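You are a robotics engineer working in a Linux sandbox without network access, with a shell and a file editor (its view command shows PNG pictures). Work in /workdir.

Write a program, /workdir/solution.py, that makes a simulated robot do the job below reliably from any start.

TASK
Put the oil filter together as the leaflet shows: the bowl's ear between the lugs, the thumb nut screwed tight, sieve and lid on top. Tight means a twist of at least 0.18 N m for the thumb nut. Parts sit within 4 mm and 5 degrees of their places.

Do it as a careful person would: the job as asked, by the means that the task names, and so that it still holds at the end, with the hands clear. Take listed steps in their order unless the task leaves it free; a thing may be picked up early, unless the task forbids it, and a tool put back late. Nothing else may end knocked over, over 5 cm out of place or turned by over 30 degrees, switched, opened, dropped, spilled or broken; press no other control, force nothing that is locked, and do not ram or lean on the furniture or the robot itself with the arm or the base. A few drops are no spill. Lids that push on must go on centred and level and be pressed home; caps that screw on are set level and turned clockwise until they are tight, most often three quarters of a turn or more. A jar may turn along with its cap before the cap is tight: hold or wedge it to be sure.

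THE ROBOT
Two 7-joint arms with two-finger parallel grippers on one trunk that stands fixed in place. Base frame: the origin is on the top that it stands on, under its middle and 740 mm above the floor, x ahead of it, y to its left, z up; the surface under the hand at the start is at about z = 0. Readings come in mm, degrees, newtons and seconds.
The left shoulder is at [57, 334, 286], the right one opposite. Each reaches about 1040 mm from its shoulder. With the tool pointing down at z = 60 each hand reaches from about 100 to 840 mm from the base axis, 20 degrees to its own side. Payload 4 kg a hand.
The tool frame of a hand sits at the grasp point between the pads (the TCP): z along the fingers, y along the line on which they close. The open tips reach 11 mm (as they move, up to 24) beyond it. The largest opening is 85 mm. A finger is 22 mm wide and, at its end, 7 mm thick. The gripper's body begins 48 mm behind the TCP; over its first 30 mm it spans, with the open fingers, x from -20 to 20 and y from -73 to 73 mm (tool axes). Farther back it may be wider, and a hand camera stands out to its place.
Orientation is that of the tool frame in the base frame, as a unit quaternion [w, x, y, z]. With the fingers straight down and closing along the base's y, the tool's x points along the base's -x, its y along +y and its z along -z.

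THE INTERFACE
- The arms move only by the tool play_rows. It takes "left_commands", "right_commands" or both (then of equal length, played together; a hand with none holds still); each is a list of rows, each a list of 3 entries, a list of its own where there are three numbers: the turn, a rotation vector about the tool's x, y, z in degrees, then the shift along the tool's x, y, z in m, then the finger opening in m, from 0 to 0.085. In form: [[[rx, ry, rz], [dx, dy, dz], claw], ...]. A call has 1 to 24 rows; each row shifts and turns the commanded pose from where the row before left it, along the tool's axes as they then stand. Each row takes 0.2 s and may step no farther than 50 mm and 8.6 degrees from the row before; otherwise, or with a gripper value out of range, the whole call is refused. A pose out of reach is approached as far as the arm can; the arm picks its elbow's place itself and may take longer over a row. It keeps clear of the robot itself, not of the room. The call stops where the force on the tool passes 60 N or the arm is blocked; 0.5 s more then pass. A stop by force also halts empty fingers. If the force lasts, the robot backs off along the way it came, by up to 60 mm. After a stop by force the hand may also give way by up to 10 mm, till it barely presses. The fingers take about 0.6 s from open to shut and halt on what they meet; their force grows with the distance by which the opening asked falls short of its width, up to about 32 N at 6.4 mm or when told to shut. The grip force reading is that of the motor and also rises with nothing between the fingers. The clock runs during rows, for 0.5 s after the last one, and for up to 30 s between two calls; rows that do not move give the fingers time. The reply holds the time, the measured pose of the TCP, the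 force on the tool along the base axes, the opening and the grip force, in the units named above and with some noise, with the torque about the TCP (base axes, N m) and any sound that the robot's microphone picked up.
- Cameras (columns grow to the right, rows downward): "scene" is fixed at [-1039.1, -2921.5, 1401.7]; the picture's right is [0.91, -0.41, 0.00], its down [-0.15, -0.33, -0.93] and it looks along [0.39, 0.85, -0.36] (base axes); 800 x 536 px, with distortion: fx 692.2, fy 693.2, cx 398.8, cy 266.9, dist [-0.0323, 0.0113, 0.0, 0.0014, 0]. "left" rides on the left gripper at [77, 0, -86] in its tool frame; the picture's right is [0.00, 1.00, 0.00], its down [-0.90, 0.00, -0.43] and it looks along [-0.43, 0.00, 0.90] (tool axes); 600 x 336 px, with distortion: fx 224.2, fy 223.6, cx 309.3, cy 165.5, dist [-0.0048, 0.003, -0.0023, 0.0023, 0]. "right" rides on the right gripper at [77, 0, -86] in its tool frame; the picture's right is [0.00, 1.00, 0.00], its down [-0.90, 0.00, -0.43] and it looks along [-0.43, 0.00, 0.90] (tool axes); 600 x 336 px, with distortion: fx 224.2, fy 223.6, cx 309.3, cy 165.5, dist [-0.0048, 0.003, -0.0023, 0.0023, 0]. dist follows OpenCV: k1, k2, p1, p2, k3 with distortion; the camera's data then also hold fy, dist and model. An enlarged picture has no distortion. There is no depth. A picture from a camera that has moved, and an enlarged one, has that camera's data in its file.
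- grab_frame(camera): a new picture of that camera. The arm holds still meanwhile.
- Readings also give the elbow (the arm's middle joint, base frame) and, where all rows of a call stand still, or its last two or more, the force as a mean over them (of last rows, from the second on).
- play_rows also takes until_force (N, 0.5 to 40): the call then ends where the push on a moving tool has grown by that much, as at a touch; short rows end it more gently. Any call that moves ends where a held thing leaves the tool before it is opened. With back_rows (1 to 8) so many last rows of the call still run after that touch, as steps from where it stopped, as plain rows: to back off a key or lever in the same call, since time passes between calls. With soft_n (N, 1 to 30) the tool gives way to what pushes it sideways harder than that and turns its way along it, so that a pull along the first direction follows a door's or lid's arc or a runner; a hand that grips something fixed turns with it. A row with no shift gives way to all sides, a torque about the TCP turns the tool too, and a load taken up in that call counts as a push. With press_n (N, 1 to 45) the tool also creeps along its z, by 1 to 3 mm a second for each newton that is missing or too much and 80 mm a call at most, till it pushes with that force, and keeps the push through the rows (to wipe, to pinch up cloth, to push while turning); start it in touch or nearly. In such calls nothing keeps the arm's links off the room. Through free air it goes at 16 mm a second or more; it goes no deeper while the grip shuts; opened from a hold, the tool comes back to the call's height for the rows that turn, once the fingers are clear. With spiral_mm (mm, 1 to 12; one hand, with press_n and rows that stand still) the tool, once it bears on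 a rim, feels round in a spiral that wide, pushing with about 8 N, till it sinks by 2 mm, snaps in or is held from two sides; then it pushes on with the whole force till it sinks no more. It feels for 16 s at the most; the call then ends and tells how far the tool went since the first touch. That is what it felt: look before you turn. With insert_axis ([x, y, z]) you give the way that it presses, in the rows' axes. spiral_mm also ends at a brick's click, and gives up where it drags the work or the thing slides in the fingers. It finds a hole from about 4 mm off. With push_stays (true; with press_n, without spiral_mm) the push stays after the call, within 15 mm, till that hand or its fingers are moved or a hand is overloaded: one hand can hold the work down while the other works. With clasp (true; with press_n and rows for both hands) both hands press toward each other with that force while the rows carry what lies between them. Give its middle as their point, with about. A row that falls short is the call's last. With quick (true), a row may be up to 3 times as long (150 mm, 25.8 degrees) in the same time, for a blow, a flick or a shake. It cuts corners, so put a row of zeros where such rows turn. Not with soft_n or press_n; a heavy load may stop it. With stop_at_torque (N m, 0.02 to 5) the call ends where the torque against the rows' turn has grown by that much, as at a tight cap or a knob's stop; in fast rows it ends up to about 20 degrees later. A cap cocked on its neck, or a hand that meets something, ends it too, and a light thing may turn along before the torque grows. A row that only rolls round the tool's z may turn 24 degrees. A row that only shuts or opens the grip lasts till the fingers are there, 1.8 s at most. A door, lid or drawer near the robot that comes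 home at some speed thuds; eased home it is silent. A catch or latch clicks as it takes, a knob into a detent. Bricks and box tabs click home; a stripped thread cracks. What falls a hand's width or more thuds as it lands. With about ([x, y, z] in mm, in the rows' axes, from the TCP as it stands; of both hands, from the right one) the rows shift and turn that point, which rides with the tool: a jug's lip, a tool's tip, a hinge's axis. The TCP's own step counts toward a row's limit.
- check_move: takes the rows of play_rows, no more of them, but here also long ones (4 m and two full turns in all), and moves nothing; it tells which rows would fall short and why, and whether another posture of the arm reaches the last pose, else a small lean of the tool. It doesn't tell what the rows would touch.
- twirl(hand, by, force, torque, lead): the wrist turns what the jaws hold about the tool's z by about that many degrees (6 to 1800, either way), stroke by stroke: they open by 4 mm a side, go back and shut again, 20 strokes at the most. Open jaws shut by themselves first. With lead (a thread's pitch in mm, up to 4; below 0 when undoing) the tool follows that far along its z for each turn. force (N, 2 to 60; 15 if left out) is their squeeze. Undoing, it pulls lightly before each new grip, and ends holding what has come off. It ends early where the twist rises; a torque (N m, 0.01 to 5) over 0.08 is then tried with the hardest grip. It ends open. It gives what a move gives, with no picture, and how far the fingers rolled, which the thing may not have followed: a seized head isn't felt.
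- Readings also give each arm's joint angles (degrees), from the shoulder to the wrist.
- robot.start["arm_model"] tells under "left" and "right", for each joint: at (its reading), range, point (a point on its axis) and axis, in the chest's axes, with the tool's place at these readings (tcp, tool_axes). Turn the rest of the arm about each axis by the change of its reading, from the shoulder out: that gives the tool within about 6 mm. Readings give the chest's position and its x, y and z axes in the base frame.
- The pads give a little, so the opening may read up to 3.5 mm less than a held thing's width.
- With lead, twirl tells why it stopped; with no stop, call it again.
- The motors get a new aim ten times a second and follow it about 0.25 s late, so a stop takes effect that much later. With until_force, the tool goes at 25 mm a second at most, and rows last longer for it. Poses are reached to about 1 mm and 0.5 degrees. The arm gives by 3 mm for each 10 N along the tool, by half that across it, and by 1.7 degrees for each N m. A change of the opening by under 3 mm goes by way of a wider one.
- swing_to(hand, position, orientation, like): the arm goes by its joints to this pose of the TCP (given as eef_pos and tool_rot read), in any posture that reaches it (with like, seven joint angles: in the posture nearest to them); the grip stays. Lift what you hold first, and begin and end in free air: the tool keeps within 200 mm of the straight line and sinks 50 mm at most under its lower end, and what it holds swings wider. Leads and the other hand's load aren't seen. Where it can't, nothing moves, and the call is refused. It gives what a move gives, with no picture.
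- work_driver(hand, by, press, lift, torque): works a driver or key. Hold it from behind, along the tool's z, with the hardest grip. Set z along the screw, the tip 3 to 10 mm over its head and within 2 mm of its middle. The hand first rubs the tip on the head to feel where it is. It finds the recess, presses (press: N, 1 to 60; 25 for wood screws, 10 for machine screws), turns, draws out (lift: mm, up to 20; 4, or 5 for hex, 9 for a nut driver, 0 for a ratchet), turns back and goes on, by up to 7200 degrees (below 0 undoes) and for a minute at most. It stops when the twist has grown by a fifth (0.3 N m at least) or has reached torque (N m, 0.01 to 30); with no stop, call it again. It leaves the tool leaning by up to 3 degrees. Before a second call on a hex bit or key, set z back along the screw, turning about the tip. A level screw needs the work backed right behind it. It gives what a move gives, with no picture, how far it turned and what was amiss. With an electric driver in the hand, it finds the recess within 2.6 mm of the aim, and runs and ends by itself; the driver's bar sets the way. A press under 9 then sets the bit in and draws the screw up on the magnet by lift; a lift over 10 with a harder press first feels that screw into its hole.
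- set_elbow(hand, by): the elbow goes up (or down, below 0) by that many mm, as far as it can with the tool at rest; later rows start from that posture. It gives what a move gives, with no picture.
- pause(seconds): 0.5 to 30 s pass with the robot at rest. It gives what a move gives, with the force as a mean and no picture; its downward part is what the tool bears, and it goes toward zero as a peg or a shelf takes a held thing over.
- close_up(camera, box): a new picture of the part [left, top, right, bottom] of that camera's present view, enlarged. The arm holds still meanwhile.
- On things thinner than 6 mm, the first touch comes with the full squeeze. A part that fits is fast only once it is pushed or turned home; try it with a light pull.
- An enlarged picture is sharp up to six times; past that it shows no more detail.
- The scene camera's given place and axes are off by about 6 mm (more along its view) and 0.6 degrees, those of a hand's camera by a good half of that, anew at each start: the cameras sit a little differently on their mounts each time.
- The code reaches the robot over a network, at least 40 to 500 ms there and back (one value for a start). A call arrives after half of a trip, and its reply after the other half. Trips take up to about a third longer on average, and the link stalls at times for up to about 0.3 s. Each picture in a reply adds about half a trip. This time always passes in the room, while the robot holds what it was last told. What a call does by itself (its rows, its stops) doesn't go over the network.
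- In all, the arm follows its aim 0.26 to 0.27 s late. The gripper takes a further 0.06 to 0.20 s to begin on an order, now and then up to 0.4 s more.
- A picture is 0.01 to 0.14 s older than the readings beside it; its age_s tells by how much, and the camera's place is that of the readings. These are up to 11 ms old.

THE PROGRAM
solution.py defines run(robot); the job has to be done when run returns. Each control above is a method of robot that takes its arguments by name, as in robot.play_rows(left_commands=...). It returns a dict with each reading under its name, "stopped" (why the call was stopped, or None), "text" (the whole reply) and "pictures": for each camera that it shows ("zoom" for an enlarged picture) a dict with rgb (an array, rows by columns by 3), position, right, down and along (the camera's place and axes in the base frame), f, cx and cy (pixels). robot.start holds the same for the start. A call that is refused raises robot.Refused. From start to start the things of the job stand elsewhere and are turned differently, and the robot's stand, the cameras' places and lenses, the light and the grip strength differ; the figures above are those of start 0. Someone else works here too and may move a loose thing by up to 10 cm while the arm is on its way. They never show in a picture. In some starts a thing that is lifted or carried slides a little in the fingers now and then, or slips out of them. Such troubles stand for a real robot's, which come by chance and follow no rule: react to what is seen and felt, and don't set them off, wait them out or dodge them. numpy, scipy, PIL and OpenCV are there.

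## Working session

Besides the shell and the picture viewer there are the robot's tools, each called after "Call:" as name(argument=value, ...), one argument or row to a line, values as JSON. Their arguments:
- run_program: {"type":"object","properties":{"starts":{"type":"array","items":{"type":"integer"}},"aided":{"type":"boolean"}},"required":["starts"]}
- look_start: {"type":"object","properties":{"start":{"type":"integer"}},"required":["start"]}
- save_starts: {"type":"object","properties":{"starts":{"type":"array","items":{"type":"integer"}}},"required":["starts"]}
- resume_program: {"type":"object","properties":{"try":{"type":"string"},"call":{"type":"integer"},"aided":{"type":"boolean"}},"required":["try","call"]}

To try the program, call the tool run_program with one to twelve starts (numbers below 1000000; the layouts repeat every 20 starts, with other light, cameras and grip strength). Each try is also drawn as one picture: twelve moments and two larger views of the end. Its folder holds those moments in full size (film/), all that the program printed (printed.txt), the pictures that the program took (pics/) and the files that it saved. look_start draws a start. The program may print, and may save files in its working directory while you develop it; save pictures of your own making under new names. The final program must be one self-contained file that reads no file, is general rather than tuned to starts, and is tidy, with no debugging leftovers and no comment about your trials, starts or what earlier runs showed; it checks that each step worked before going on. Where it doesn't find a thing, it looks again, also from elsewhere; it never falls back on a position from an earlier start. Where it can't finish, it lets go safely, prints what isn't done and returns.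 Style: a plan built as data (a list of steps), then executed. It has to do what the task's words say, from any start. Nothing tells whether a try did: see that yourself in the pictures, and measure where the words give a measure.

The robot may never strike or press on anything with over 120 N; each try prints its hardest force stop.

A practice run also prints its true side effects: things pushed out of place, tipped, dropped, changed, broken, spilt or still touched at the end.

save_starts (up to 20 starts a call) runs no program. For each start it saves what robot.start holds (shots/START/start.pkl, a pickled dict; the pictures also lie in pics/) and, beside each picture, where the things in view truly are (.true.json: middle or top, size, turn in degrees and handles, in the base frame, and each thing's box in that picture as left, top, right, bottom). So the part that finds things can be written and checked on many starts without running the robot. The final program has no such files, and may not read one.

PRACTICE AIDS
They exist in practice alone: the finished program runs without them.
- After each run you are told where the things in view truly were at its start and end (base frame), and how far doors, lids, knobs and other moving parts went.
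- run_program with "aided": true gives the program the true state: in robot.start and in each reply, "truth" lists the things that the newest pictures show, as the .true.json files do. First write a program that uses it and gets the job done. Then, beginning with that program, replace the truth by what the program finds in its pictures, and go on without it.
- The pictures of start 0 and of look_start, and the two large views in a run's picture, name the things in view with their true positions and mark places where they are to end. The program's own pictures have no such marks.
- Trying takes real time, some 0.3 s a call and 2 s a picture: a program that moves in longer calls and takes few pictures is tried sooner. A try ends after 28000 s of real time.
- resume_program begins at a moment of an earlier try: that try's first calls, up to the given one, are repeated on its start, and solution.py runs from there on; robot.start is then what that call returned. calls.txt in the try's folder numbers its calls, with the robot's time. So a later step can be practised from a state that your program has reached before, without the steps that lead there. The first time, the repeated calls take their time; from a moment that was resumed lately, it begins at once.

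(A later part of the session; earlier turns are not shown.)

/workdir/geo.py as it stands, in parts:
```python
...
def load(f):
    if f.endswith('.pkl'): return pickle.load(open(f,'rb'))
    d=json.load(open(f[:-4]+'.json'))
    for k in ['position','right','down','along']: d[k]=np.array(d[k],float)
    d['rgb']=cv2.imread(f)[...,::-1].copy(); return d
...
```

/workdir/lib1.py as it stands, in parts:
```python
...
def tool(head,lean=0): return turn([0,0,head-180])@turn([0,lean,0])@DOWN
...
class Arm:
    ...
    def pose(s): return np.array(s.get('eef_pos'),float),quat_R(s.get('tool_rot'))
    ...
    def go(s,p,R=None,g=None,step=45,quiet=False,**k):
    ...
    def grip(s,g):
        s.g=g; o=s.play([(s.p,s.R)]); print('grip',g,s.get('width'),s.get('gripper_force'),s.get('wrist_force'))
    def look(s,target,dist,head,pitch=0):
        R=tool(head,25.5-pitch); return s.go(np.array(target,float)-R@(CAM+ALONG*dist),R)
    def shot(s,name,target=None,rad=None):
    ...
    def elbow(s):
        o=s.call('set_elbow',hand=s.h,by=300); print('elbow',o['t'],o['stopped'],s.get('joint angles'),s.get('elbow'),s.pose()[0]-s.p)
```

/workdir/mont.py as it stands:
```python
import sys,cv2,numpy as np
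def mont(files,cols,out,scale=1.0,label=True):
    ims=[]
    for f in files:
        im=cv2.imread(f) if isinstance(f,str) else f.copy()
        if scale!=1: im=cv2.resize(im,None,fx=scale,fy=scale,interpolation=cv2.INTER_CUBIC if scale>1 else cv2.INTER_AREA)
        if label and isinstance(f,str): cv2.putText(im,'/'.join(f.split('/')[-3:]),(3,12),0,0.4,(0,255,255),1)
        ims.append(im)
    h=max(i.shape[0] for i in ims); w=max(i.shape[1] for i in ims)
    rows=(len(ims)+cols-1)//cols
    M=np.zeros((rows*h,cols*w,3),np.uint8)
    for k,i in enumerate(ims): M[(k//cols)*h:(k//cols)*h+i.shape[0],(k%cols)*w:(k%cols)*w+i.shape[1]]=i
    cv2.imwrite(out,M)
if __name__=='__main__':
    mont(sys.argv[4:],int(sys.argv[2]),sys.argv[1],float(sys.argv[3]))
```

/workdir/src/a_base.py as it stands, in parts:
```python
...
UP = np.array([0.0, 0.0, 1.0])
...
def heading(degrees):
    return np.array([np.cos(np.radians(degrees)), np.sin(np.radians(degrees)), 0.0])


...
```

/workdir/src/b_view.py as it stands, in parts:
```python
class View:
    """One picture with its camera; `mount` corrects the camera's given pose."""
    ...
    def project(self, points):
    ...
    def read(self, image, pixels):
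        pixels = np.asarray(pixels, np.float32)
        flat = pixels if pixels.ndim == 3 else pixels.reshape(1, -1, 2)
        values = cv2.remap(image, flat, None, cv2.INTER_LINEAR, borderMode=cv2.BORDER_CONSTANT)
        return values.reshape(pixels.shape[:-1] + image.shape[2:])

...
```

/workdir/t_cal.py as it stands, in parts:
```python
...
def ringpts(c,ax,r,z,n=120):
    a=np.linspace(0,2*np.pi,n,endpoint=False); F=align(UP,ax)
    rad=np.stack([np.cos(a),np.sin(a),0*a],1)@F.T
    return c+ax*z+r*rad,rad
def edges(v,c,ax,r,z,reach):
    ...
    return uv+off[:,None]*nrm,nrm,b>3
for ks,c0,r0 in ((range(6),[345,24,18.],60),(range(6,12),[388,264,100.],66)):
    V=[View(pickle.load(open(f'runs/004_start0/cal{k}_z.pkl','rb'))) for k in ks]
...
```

Call:
run_program(
  starts=[0],
  aided=true,
)

```text
start 0: the program ran to its end; ended at 145 s after 98 calls; force stops 0; side effects: none; picture: runs/006_start0/film.png
truly, at the start (base frame, mm): oil pot middle [373.0, 264.0, 56.0], turned 169.0 degrees; strainer bowl middle [288.0, 480.0, 49.0], turned 31.0 degrees; felt disc middle [244.0, -224.0, 4.0], turned -48.0 degrees; charcoal cartridge middle [154.0, 59.0, 11.0], turned -141.0 degrees; pressure plate middle [467.0, 36.0, 15.0], turned 74.0 degrees; crumb sieve middle [442.0, 470.0, 21.0], turned -91.0 degrees; oil pot lid middle [345.0, 24.0, 27.0], turned -90.0 degrees; thumb nut middle [508.0, -118.0, 17.0], turned -70.0 degrees; oil filter leaflet middle [630.0, 234.0, 133.0], turned -90.0 degrees; grey prep board middle [354.0, 472.0, 4.0], turned -91.0 degrees; beige prep board middle [365.0, -31.0, 7.0], turned -90.0 degrees
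truly, at the end (base frame, mm): oil pot middle [373.0, 264.0, 56.0], turned 169.0 degrees; strainer bowl middle [288.0, 480.0, 49.0], turned 31.0 degrees; felt disc middle [244.0, -224.0, 4.0], turned -48.0 degrees; charcoal cartridge middle [154.0, 59.0, 11.0], turned -141.0 degrees; pressure plate middle [467.0, 36.0, 15.0], turned 74.0 degrees; crumb sieve middle [442.0, 470.0, 21.0], turned -91.0 degrees; oil pot lid middle [345.0, 24.0, 27.0], turned -90.0 degrees; thumb nut middle [508.0, -118.0, 17.0], turned -70.0 degrees; beige prep board middle [365.0, -31.0, 7.0], turned -90.0 degrees; grey prep board middle [354.0, 472.0, 4.0], turned -91.0 degrees; oil filter leaflet middle [630.0, 234.0, 133.0], turned -90.0 degrees
 80.9 F [-0.2, -0.3, 0.3] J [ 74  40  19  51 -12  91  31]
go left [ 244.  -219.5   73.5] err [ 0.7  0.1 -1.2] [0.3 0.  0.2] t 83.1 F [0.1, 0.1, -0.7] J [ 80  50  16  76 -15  56  29]
go left [ 211.4 -224.    65.3] err [ 0.4 -1.  -0.2] [-0.1  0.1  0.3] t 87.9 F [-0.1, 0.2, -0.1] J [104  52  29  83   4  46 -88]
go left [ 238.4 -228.7   73.2] err [ 0.3 -0.3 -0.2] [0.4 0.  0.1] t 92.9 F [0.3, -0.1, 0.6] J [ 66  56 -24  66  30  69  46]
go left [ 238.4 -228.7  133.2] err [ 0.7 -0.7  0.2] [-0.2  0.   0.1] t 94.5 F [0.0, -0.2, -0.2] J [ 65  52 -25  63  29  75  48]
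go left [ 238.4 -228.7  333.2] err [ 1.7 -1.4  0.7] [-0.2  0.1  0.1] t 96.3 F [-0.7, 0.6, -0.4] J [ 70  47 -25  33  27 107  58]
go left [442. 471. 250.] err [-0.4 -1.6 -0.9] [-0.  -0.   0.1] t 101.3 F [0.2, 0.1, -0.1] J [-17  11   1 106   4  54 155]
go left [438.6 473.  110.6] err [ 0.8 -0.9  0.2] [ 0.1  0.2 -0. ] t 111.2 F [0.3, -0.2, -1.0] J [ 20  40  62 112 -43  55 -87]
go left [442.  438.4 104.3] err [ 0.5 -1.  -0.6] [-0.1 -0.1 -0. ] t 114.2 F [0.0, -0.5, 0.9] J [ 43  43  60 118 -19  34 -68]
go left [451.4 454.8 108.6] err [ 0.5 -1.  -0.6] [-0.   0.1  0. ] t 119.6 F [-0.1, 0.8, -0.7] J [-13  31  -3 107  15  46  60]
go left [451.4 454.8 168.6] err [ 0.7 -1.1 -0.8] [-0.   0.   0.2] t 121.2 F [0.1, 0.3, -0.3] J [-14  25  -4 103  13  56  62]
go left [282.3 466.7 164.7] err [-0.3 -0.4 -0.4] [-0.1 -0.1  0. ] t 122.7 F [-0.1, 0.4, -0.2] J [-32   6   0 131  -1  43  73]
go left [247.8 455.7 159.3] err [13.5  3.4  1.6] [ -2.9   9.3 -26.2] t 125.5 F [-1.1, -0.7, -0.2] J [-53  -3  -6 145 -24  29  64]
go left [276.  496.5 161.8] err [ 28.9 -13.   -6.1] [ -2.9   9.1 -26.1] t 129.1 F [0.6, 0.2, -1.0] J [-40  22  -9 114   3  61 -35]
go left [276.  496.5 221.8] err [ 38.2 -13.2  -6.6] [ -2.7   9.1 -26.3] t 130.8 F [-0.2, -0.2, -0.5] J [-39  17  -9 107   2  72 -35]
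go left [276.  496.5 281.8] err [ 47.3 -12.5  -7.3] [ -2.7   8.9 -26.3] t 132.0 F [-0.4, 0.1, -0.8] J [-38  14  -9  99   1  83 -35]
go left [380.9 269.1 194.7] err [-76.6 -36.8  -1.6] [ -2.9   9.3 -26.1] t 134.1 F [-0.3, 0.2, 0.9] J [  29   10   13  121   -6   59 -107]
go left [352.4 262.  189.3] err [-77.7 -22.7   2.3] [ -2.7   8.9 -26.1] t 138.7 F [-0.2, 0.4, -0.4] J [ 48 -15  28 145   1  31   5]
go left [372.8 240.8 191.8] err [-89.2 -29.9   1.2] [ -2.8   9.3 -26.4] t 143.2 F [0.0, -0.6, -0.1] J [ 78   5  50 127  -1  53 120]
go left [372.8 240.8 251.8] err [-78.8 -28.5   0.8] [ -2.9   9.  -26.3] t 144.7 F [-0.2, -0.1, 0.0] J [ 78  -1  48 118   4  66 114]
```

```bash
cd /workdir; cat > t_step.py <<'E'
src=open('t_cal.py').read().split('for ks,c0')[0]; exec(src)
L=[l for l in open('runs/006_start0/printed.txt') if l.startswith('[')]
for k in range(20):
    v=View(pickle.load(open(f'runs/006_start0/step{k:02d}.pkl','rb')),np.array([-0.02,0.35,-4.22,0.16,-0.19,-0.84]))
    x=np.array([345.6,23.8,17.8])
    for reach in (5,3,2):
        q,n,ok=edges(v,x,UP,60.1,0,reach)
        x=least_squares(lambda x:np.sum((v.project(ringpts(x,UP,60.1,0)[0])-q)*n,1)[ok],x,loss='cauchy',f_scale=0.3).x
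    print(L[k].strip(),x.round(2))
E
python3 t_step.py
```

```text
[345.3  19.5  92.5] [345.   20.3  92.9] [345.7  19.7  93.4] [345.59  23.79  17.95]
[345.6  19.5  92.5] [345.   20.3  92.8] [345.7  19.6  93.3] [345.58  23.73  17.95]
[345.9  19.5  92.5] [346.  20.  93.] [346.8  19.4  92.9] [345.71  23.9   17.64]
[346.2  19.5  92.5] [345.9  20.   93. ] [346.8  19.4  93. ] [345.73  23.92  17.7 ]
[346.5  19.5  92.5] [345.9  20.   93. ] [346.8  19.4  93. ] [345.74  23.91  17.72]
[346.8  19.5  92.5] [345.9  20.   93. ] [346.8  19.4  93. ] [345.73  23.92  17.69]
[346.8  18.8  92.5] [346.7  19.5  93. ] [347.6  18.9  93. ] [345.62  23.76  17.81]
[346.8  18.1  92.5] [346.4  18.4  92.9] [347.1  18.2  93.2] [345.54  24.03  17.91]
[346.8  17.4  92.5] [346.9  17.1  92.7] [347.6  16.7  93. ] [345.51  23.89  17.78]
[346.8  16.7  92.5] [346.8  17.2  92.7] [347.6  16.7  92.9] [345.52  23.85  17.76]
[346.8  16.   92.5] [346.5  16.   92.8] [347.3  15.7  93. ] [345.65  23.81  17.74]
[346.8  15.3  92.5] [345.9  15.4  92.8] [346.8  14.9  92.9] [345.68  23.9   17.61]
[356.8  15.3  92.5] [356.5  15.6  92.1] [357.3  15.3  92. ] [345.51  23.78  17.82]
[346.8  15.3  92.5] [346.8  15.4  91.8] [347.8  15.   92.1] [345.56  23.93  17.6 ]
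[356.8  15.3  92.5] [356.8  15.3  92.1] [357.6  14.5  92.2] [345.38  23.76  17.97]
[346.8  15.3  92.5] [346.8  14.9  92.2] [347.6  14.5  92.3] [345.44  23.84  17.7 ]
[356.8  15.3  92.5] [357.   14.9  92.4] [358.1  14.5  92.4] [345.48  23.77  17.92]
[346.8  15.3  92.5] [346.5  15.1  91.8] [347.4  14.7  92.4] [345.69  23.96  17.81]
[356.8  15.3  92.5] [356.6  15.7  92.1] [356.9  15.1  92.2] [345.3   23.68  17.85]
[346.8  15.3  92.5] [347.2  15.8  91.8] [348.2  15.1  92.5] [345.72  23.6   17.88]
```

```bash
cd /workdir; cat > t_rz.py <<'E'
exec(open('t_cal.py').read().split('for ks,c0')[0])
from mont import mont
MR=np.array([-0.02,0.35,-4.22,0.16,-0.19,-0.84]); ML=np.array([-1.2,-2.13,0.76,0.21,0.04,0.17])
def V(f,m): return View(pickle.load(open('runs/'+f+'.pkl','rb')),m)
sets={'felt':([V(f'006_start0/felt{k}',ML) for k in range(3)]+[V('002_start0/felt',MR)],[244,-224,0],(27.5,8),30,12),
'cart':([V(f'006_start0/cart{k}',MR) for k in range(3)]+[V('002_start0/cart',MR)],[154,59,0],(26.3,22),30,26),
'plate':([V('002_start0/plate',MR),V('004_start0/cal3_z',MR),V('002_start0/pot_z',ML)],[467,36,8],(27.5,2),30,16),
'nut':([V(f'006_start0/nut{k}',MR) for k in range(3)]+[V('002_start0/nut',MR)],[508.5,-118,8],(4.2,18),20,22),
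'lid':([V(f'006_start0/lid{k}',MR) for k in range(3)]+[V('003_start0/lidside_z',MR)],[345.6,23.8,8],(60.1,9.8),64,42),
'sieve':([V(f'006_start0/sieve{k}',ML) for k in range(3)]+[V('002_start0/sieve_z',ML)],[443.5,470,8],(57,26),68,30),
'bowl':([V(f'006_start0/bowl{k}',ML) for k in range(3)]+[V('002_start0/bowl_z',ML),V('002_start0/bowl_s',ML)],[276.5,472.5,8],(61,82),70,88)}
from scipy.optimize import minimize
from scipy.ndimage import maximum_filter
def strength(v,c,r,z):
    P,rad=ringpts(c,UP,r,z,90); uv=v.project(P); t=np.roll(uv,-1,0)-np.roll(uv,1,0); t/=np.linalg.norm(t,axis=1)[:,None]
    n=np.stack([-t[:,1],t[:,0]],1)
    g=np.linalg.norm(v.read(v.lab,uv+0.7*n)-v.read(v.lab,uv-0.7*n),axis=1); return np.mean(np.sqrt(g))
for name,(Vs,c,ring,R,Z) in sets.items():
    c=np.array(c,float)
    best=max(((sum(strength(v,c+[dx,dy,0],ring[0]+dr,ring[1]) for v in Vs),dx,dy,dr) for dx in np.arange(-2,2.1,.4) for dy in np.arange(-2,2.1,.4) for dr in (-.6,-.3,0,.3,.6)))
    s=minimize(lambda x:-sum(strength(v,c+[x[0],x[1],0],ring[0]+x[2],ring[1]+x[3]) for v in Vs),[*best[1:],0],method='Powell').x
    c=c+[s[0],s[1],0]
    rs=np.arange(2,R,0.25); zs=np.arange(-2,Z,0.5)
    M=np.array([[np.mean([strength(v,c,r,z) for v in Vs]) for r in rs] for z in zs])
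    pk=np.argwhere((M==maximum_filter(M,(13,5)))); pk=sorted(pk,key=lambda i:-M[tuple(i)])[:9]
    print(name,c.round(2),s[2:].round(2),[(float(rs[j]),float(zs[i]),round(float(M[i,j]),1)) for i,j in pk])
mont([v.rgb[...,::-1] for n in ('nut','sieve','bowl') for v in sets[n][0][:3]],3,'v/a.png')
E
python3 t_rz.py
```

```text
felt [ 244.75 -223.85    0.  ] [ 0.93 -0.12] [(5.25, 9.0, 4.5), (28.5, 7.5, 3.1), (2.0, 0.5, 1.7), (23.25, -2.0, 0.7), (13.25, -1.5, 0.7), (19.0, 10.0, 0.7), (12.75, 8.0, 0.7), (16.25, 7.5, 0.7), (12.0, 10.5, 0.7)]
cart [154.52  58.59   0.  ] [ 1.18 -0.2 ] [(27.5, 22.0, 3.5), (5.25, 22.5, 2.1), (29.5, 9.5, 2.0), (27.5, 1.5, 1.7), (5.5, -1.0, 1.5), (5.25, 7.5, 1.4), (3.75, 18.5, 1.1), (3.5, 3.5, 1.0), (2.25, 5.5, 1.0)]
plate [468.2   36.06   8.  ] [ 0.65 -0.49] [(4.75, 12.5, 4.7), (28.25, 1.5, 3.6), (9.75, 12.5, 2.9), (11.25, 14.0, 2.7), (10.25, 2.0, 2.7), (21.0, 2.0, 2.4), (8.0, 8.5, 2.4), (13.0, 2.0, 2.4), (3.25, 3.5, 2.4)]
nut [ 508.86 -117.96    8.  ] [-0.01  0.5 ] [(4.25, 18.5, 2.9), (15.25, 18.5, 2.3), (16.25, 8.5, 1.7), (2.0, 13.5, 1.5), (18.0, 12.5, 1.4), (4.5, 1.0, 1.4), (4.25, 7.0, 1.3), (13.5, 0.0, 1.2), (2.0, 6.0, 1.2)]
lid [345.51  23.87   8.  ] [ 0.03 -0.23] [(60.25, 9.5, 3.7), (13.5, 36.0, 3.2), (14.5, 25.0, 2.4), (15.25, 17.0, 2.0), (16.25, 5.0, 1.9), (56.25, 22.0, 1.7), (51.75, 36.0, 1.7), (53.0, 32.0, 1.7), (12.75, 15.5, 1.4)]
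sieve [444.06 471.08   8.  ] [-0.91 -0.03] [(3.5, 2.0, 2.9), (56.0, 26.5, 2.8), (3.5, 9.5, 2.7), (2.25, 3.5, 2.6), (2.0, -1.5, 2.6), (2.75, 28.0, 2.6), (5.75, 2.0, 2.6), (3.0, 22.0, 2.6), (11.25, 2.0, 2.5)]
bowl [276.86 473.09   8.  ] [0.73 0.12] [(59.0, 82.0, 3.9), (3.0, 60.0, 3.9), (4.0, 58.5, 3.5), (61.75, 82.0, 3.4), (30.0, 30.0, 3.3), (3.0, 44.5, 3.1), (4.25, 44.5, 2.9), (4.0, 52.5, 2.8), (59.25, 47.5, 2.7)]
```

View /workdir/v/a.png

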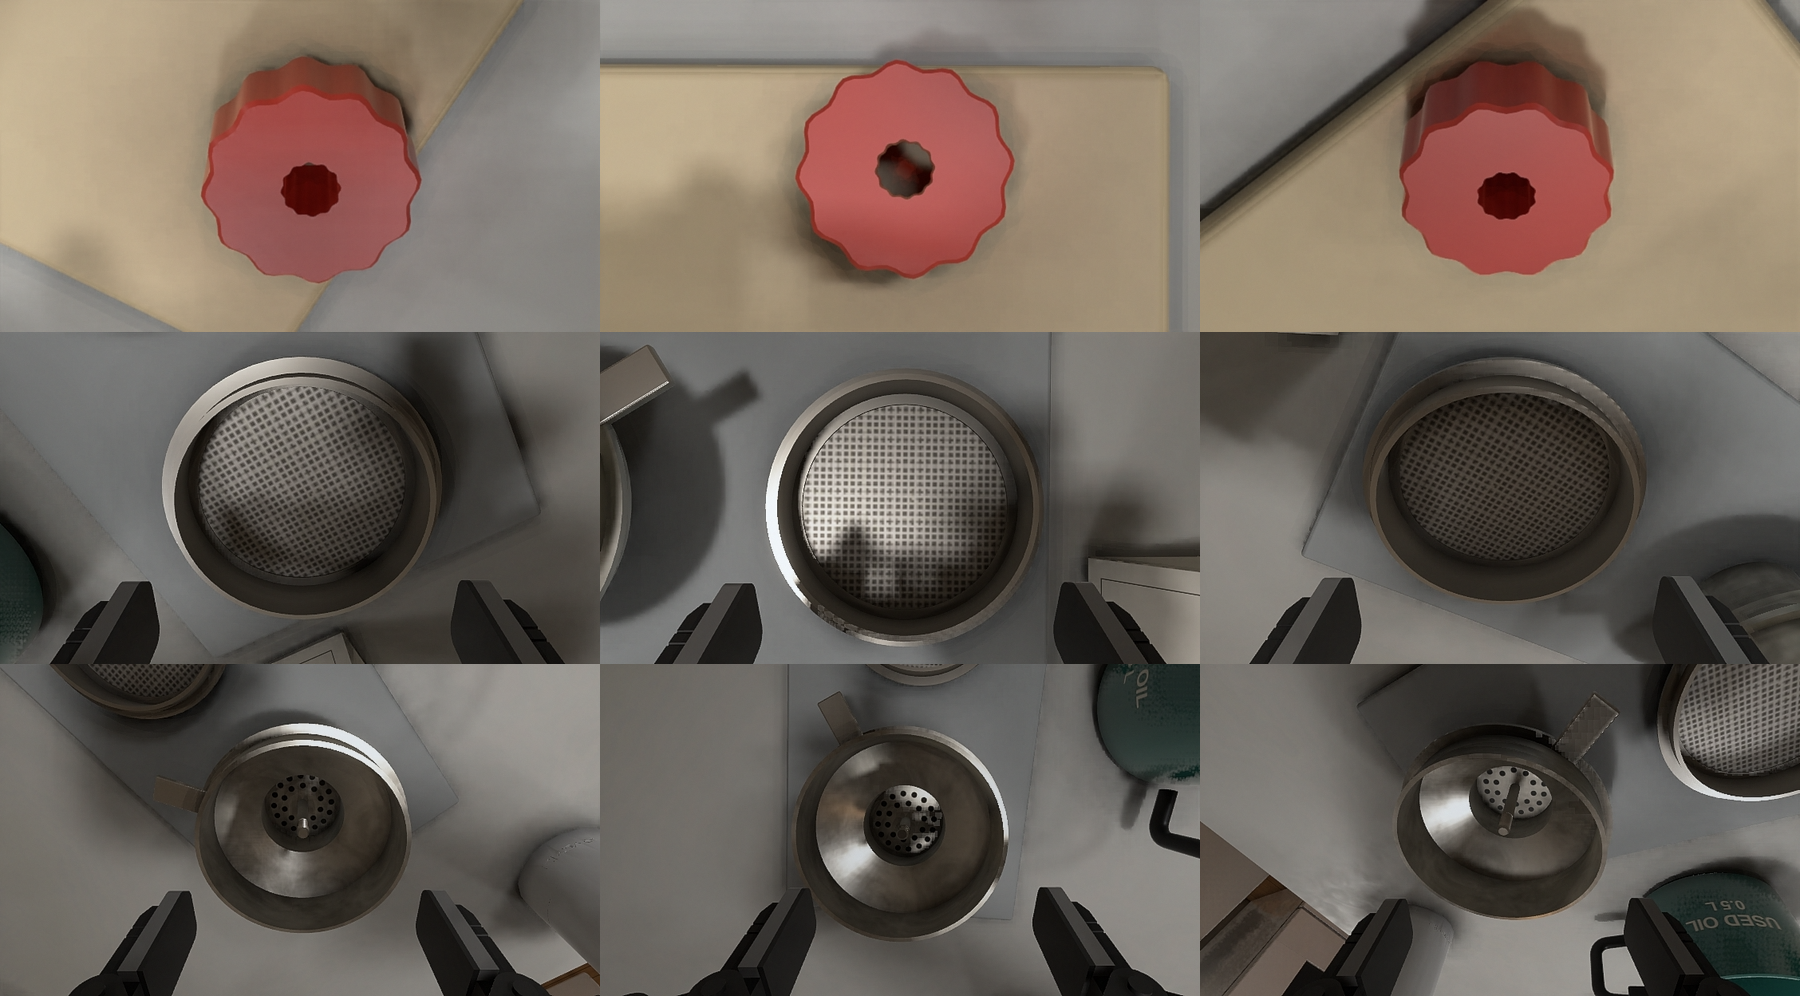

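```bash
cd /workdir; cat > e5.py <<'E'
def run(robot):
    st=dict(robot.start); L=Arm(robot,'left',st); R=Arm(robot,'right',st)
    L.elbow()
    c=np.array([385.05,262.33,100]); lug=c+heading(169)*85
    L.look(lug,170,100,0); L.shot('lug0',lug,45)
    L.look(lug,170,80,35); L.shot('lug1',lug,45)
    L.look(lug,170,-100,35); L.shot('lug2',lug,45)
    L.look(lug,170,-10,35); L.shot('lug3',lug,45)
    L.go([400,400,330],tool(0))
    L.look([420,400,0],450,0,0); L.shot('overL')
    L.look([630,234,100],450,-120,35); L.shot('overL2')
    L.go([400,330,300],tool(-90))
    R.go([400,-150,330],tool(90))
    R.look([300,-100,0],450,60,0); R.shot('overR')
    R.look([40,0,80],330,0,30); R.shot('mast',[40,0,80],130)
    R.go([400,-150,330],tool(0))
    L.go([400,330,260],tool(90))
    R.look([400,330,310],330,-90,90)
    for g in (85,64,40,10):
        L.grip(g); p=R.shot(f'hand{g}',[400,330,310],110); p['L']=L.pose(); pickle.dump(p,open(f'hand{g}.pkl','wb'))
    L.go([400,330,260],tool(0))
    p=R.shot(f'handside',[400,330,350],150); p['L']=L.pose(); pickle.dump(p,open(f'handside.pkl','wb'))
E
cat src/a_base.py src/b_view.py lib1.py e5.py > solution.py
```

```text
(no output)
```

Call:
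run_program(
  starts=[0],
  aided=true,
)

```text
start 0: the program ran to its end; ended at 66 s after 34 calls; force stops 0; side effects: none; picture: runs/007_start0/film.png
truly, at the start (base frame, mm): oil pot middle [373.0, 264.0, 56.0], turned 169.0 degrees; strainer bowl middle [288.0, 480.0, 49.0], turned 31.0 degrees; felt disc middle [244.0, -224.0, 4.0], turned -48.0 degrees; charcoal cartridge middle [154.0, 59.0, 11.0], turned -141.0 degrees; pressure plate middle [467.0, 36.0, 15.0], turned 74.0 degrees; crumb sieve middle [442.0, 470.0, 21.0], turned -91.0 degrees; oil pot lid middle [345.0, 24.0, 27.0], turned -90.0 degrees; thumb nut middle [508.0, -118.0, 17.0], turned -70.0 degrees; oil filter leaflet middle [630.0, 234.0, 133.0], turned -90.0 degrees; grey prep board middle [354.0, 472.0, 4.0], turned -91.0 degrees; beige prep board middle [365.0, -31.0, 7.0], turned -90.0 degrees
truly, at the end (base frame, mm): oil pot middle [373.0, 264.0, 56.0], turned 169.0 degrees; strainer bowl middle [288.0, 480.0, 49.0], turned 31.0 degrees; felt disc middle [244.0, -224.0, 4.0], turned -48.0 degrees; charcoal cartridge middle [154.0, 59.0, 11.0], turned -141.0 degrees; pressure plate middle [467.0, 36.0, 15.0], turned 74.0 degrees; crumb sieve middle [442.0, 470.0, 21.0], turned -91.0 degrees; oil pot lid middle [345.0, 24.0, 27.0], turned -90.0 degrees; thumb nut middle [508.0, -118.0, 17.0], turned -70.0 degrees; grey prep board middle [354.0, 472.0, 4.0], turned -91.0 degrees; oil filter leaflet middle [630.0, 234.0, 133.0], turned -90.0 degrees; beige prep board middle [365.0, -31.0, 7.0], turned -90.0 degrees
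elbow 2.4 None [-18.1, 17.4, -33.3, 89.8, 9.7, 75.7, 163.5] [171.1, 372.4, 688.9] [ 0.  -0.1  0.1]
go left [307.3 246.5 159.3] err [ 0.1 -1.4  0.7] [ 0.1 -0.3  0.1] t 11.8 F [0.2, 0.9, -0.4] J [  28   21  -14  120   24   63 -157]
go left [302.9 285.7 167.2] err [ 0.2 -1.4  0.2] [-0.1 -0.3 -0.1] t 14.5 F [-0.6, -0.1, -0.1] J [-30   7 -31 132  -8  44 -75]
go left [300.3 271.4 167.2] err [ 0.6 -0.8 -0.1] [0.  0.1 0.1] t 20.3 F [0.2, -0.7, 0.3] J [-33  18 -70 130  32  53  42]
go left [308.8 277.3 167.2] err [-0.6 -1.2 -0.2] [-0.   0.1  0.2] t 23.9 F [0.3, -0.7, 0.2] J [-25  17 -44 123  13  55 -18]
go left [400. 400. 330.] err [0.1 0.3 0.4] [ 0.  -0.2  0.2] t 26.1 F [0.1, 0.1, 0.2] J [-44   8 -37  96   5  78   7]
go left [387.2 400.  339.3] err [-0.2 -0.5  0.4] [-0.2 -0.2 -0.1] t 27.9 F [-0.7, -0.7, 0.4] J [-55 -15 -25 117 -23  56  39]
go left [546.1  88.7 396.7] err [ 0.3 -0.8  0.6] [ 0.  -0.1 -0. ] t 32.4 F [-0.7, 0.1, 0.0] J [ 15  40 -48  42  39 108  76]
go left [400. 330. 300.] err [ 0.  -0.6 -0.2] [-0.2 -0.2  0.1] t 35.2 F [0.3, -0.2, -0.1] J [-45  10 -52 101   8  73  81]
go right [ 400. -150.  330.] err [0.4 0.3 1. ] [ 0.2  0.1 -0.1] t 38.3 F [-0.1, -0.5, 0.5] J [42 10 17 91 -3 79 66]
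go right [ 283.6 -128.4  339.3] err [ 0.5 -1.1 -0.5] [ 0.3  0.1 -0.1] t 40.1 F [-0.1, 0.0, 0.8] J [ 44 -18  11 121 -10  55  31]
go right [121.3   0.  286.2] err [-0.8 -0.9  0.5] [-0.2  0.1 -0.1] t 43.4 F [0.6, -0.5, 0.2] J [ 46   8 -34 103   0  71 -80]
go right [ 400. -150.  330.] err [ 1.2 -0.9  0. ] [ 0.1  0.1 -0.2] t 46.3 F [0.2, -0.9, 0.7] J [ 16  11 -15  90   3  79 -31]
go left [400. 330. 260.] err [ 0.  -0.4  1.4] [-0.1 -0.2  0.3] t 51.7 F [0.9, 0.4, 0.0] J [-22   9 -26 107   4  65 -95]
go right [400.  110.7 342.7] err [ 0.4 -0.7 -0.3] [-0.1  0.3  0.1] t 55.4 F [-0.8, -0.6, 0.0] J [  6  22 -26 111 -80  46 -58]
grip 85 85.1 0.0 [-0.4, -0.8, 0.2]
grip 64 64.3 0.0 [0.3, -0.4, -0.5]
grip 40 40.4 0.1 [0.4, -0.1, -0.5]
grip 10 10.8 0.0 [0.4, 0.3, -1.0]
go left [400. 330. 260.] err [ 0.1 -0.7  1.1] [ 0.1  0.1 -0. ] t 65.1 F [0.3, 0.3, 0.0] J [-33  11 -39 106   7  66  -8]
```

```bash
cd /workdir; cat > t_m.py <<'E'
exec(open('t_cal.py').read().split('for ks,c0')[0])
from mont import mont
MR=np.array([-0.02,0.35,-4.22,0.16,-0.19,-0.84]); ML=np.array([-1.2,-2.13,0.76,0.21,0.04,0.17])
def V(f,m): return View(pickle.load(open('runs/'+f+'.pkl','rb')),m)
def rect(v,o,ex,ey,xr,yr,k,grid=10,gain=1):
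    X,Y=np.meshgrid(np.arange(xr[0],xr[1],1/k),np.arange(yr[1],yr[0],-1/k))
    im=v.read(v.rgb,v.project(o+X[...,None]*ex+Y[...,None]*ey))[...,::-1]
    im=(255*(im/255.)**(1/gain)).astype(np.uint8).copy()
    for x in range(int(np.ceil(xr[0]/grid))*grid,xr[1],grid):
        u=int((x-xr[0])*k); cv2.putText(im,str(x),(u-8,12),0,0.35,(0,255,255),1)
        for y in range(int(np.ceil(yr[0]/grid))*grid,yr[1],grid):
            w=int((yr[1]-y)*k); cv2.circle(im,(u,w),1,(0,0,255),-1); cv2.putText(im,str(y),(0,w+4),0,0.35,(0,255,255),1)
    return im
E
cat > t_m1.py <<'E'
exec(open('t_m.py').read())
c=np.array([385.05,262.33,0]); ex=heading(169); ey=heading(259)
ims=[rect(V(f'007_start0/lug{k}',ML),c+UP*z,ex,ey,(50,125),(-27,28),8,gain=2) for k,z in ((0,112),(3,112),(1,112))]
ims+=[rect(V('007_start0/lug1',ML),c,ex,UP,(50,125),(60,115),8,gain=2)]
c=np.array([276.86,473.09,8]); ex=heading(31); ey=heading(121)
ims+=[rect(V(f'006_start0/bowl{k}',ML),c+UP*58,ex,ey,(50,125),(-27,28),8,gain=1.5) for k in (0,2)]
for g in ('64','40','side'):
    p=pickle.load(open(f'runs/007_start0/hand{g}.pkl','rb')); P,R=p['L']
    ims.append(rect(View(p,MR),P,R[:,1] if g!='side' else R[:,0],-R[:,2],(-100,100) if g!='side' else (-150,150),(-30,116) if g!='side' else (-30,190),3 if g!='side' else 2,grid=20,gain=2))
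mont(ims,3,'v/a.png')
ims=[rect(V('007_start0/overL',ML),0*UP,-heading(90),heading(0),(-950,50),(100,900),0.6,100),rect(V('007_start0/overR',MR),0*UP,-heading(90),heading(0),(-400,600),(-100,850),0.6,100),rect(V('007_start0/mast',MR),UP*85,-heading(90),heading(0),(-140,160),(-130,150),2,20,1.5),V('007_start0/overL2',ML).rgb[...,::-1]]
mont(ims,2,'v/b.png')
E
python3 t_m1.py
```

```text
(no output)
```

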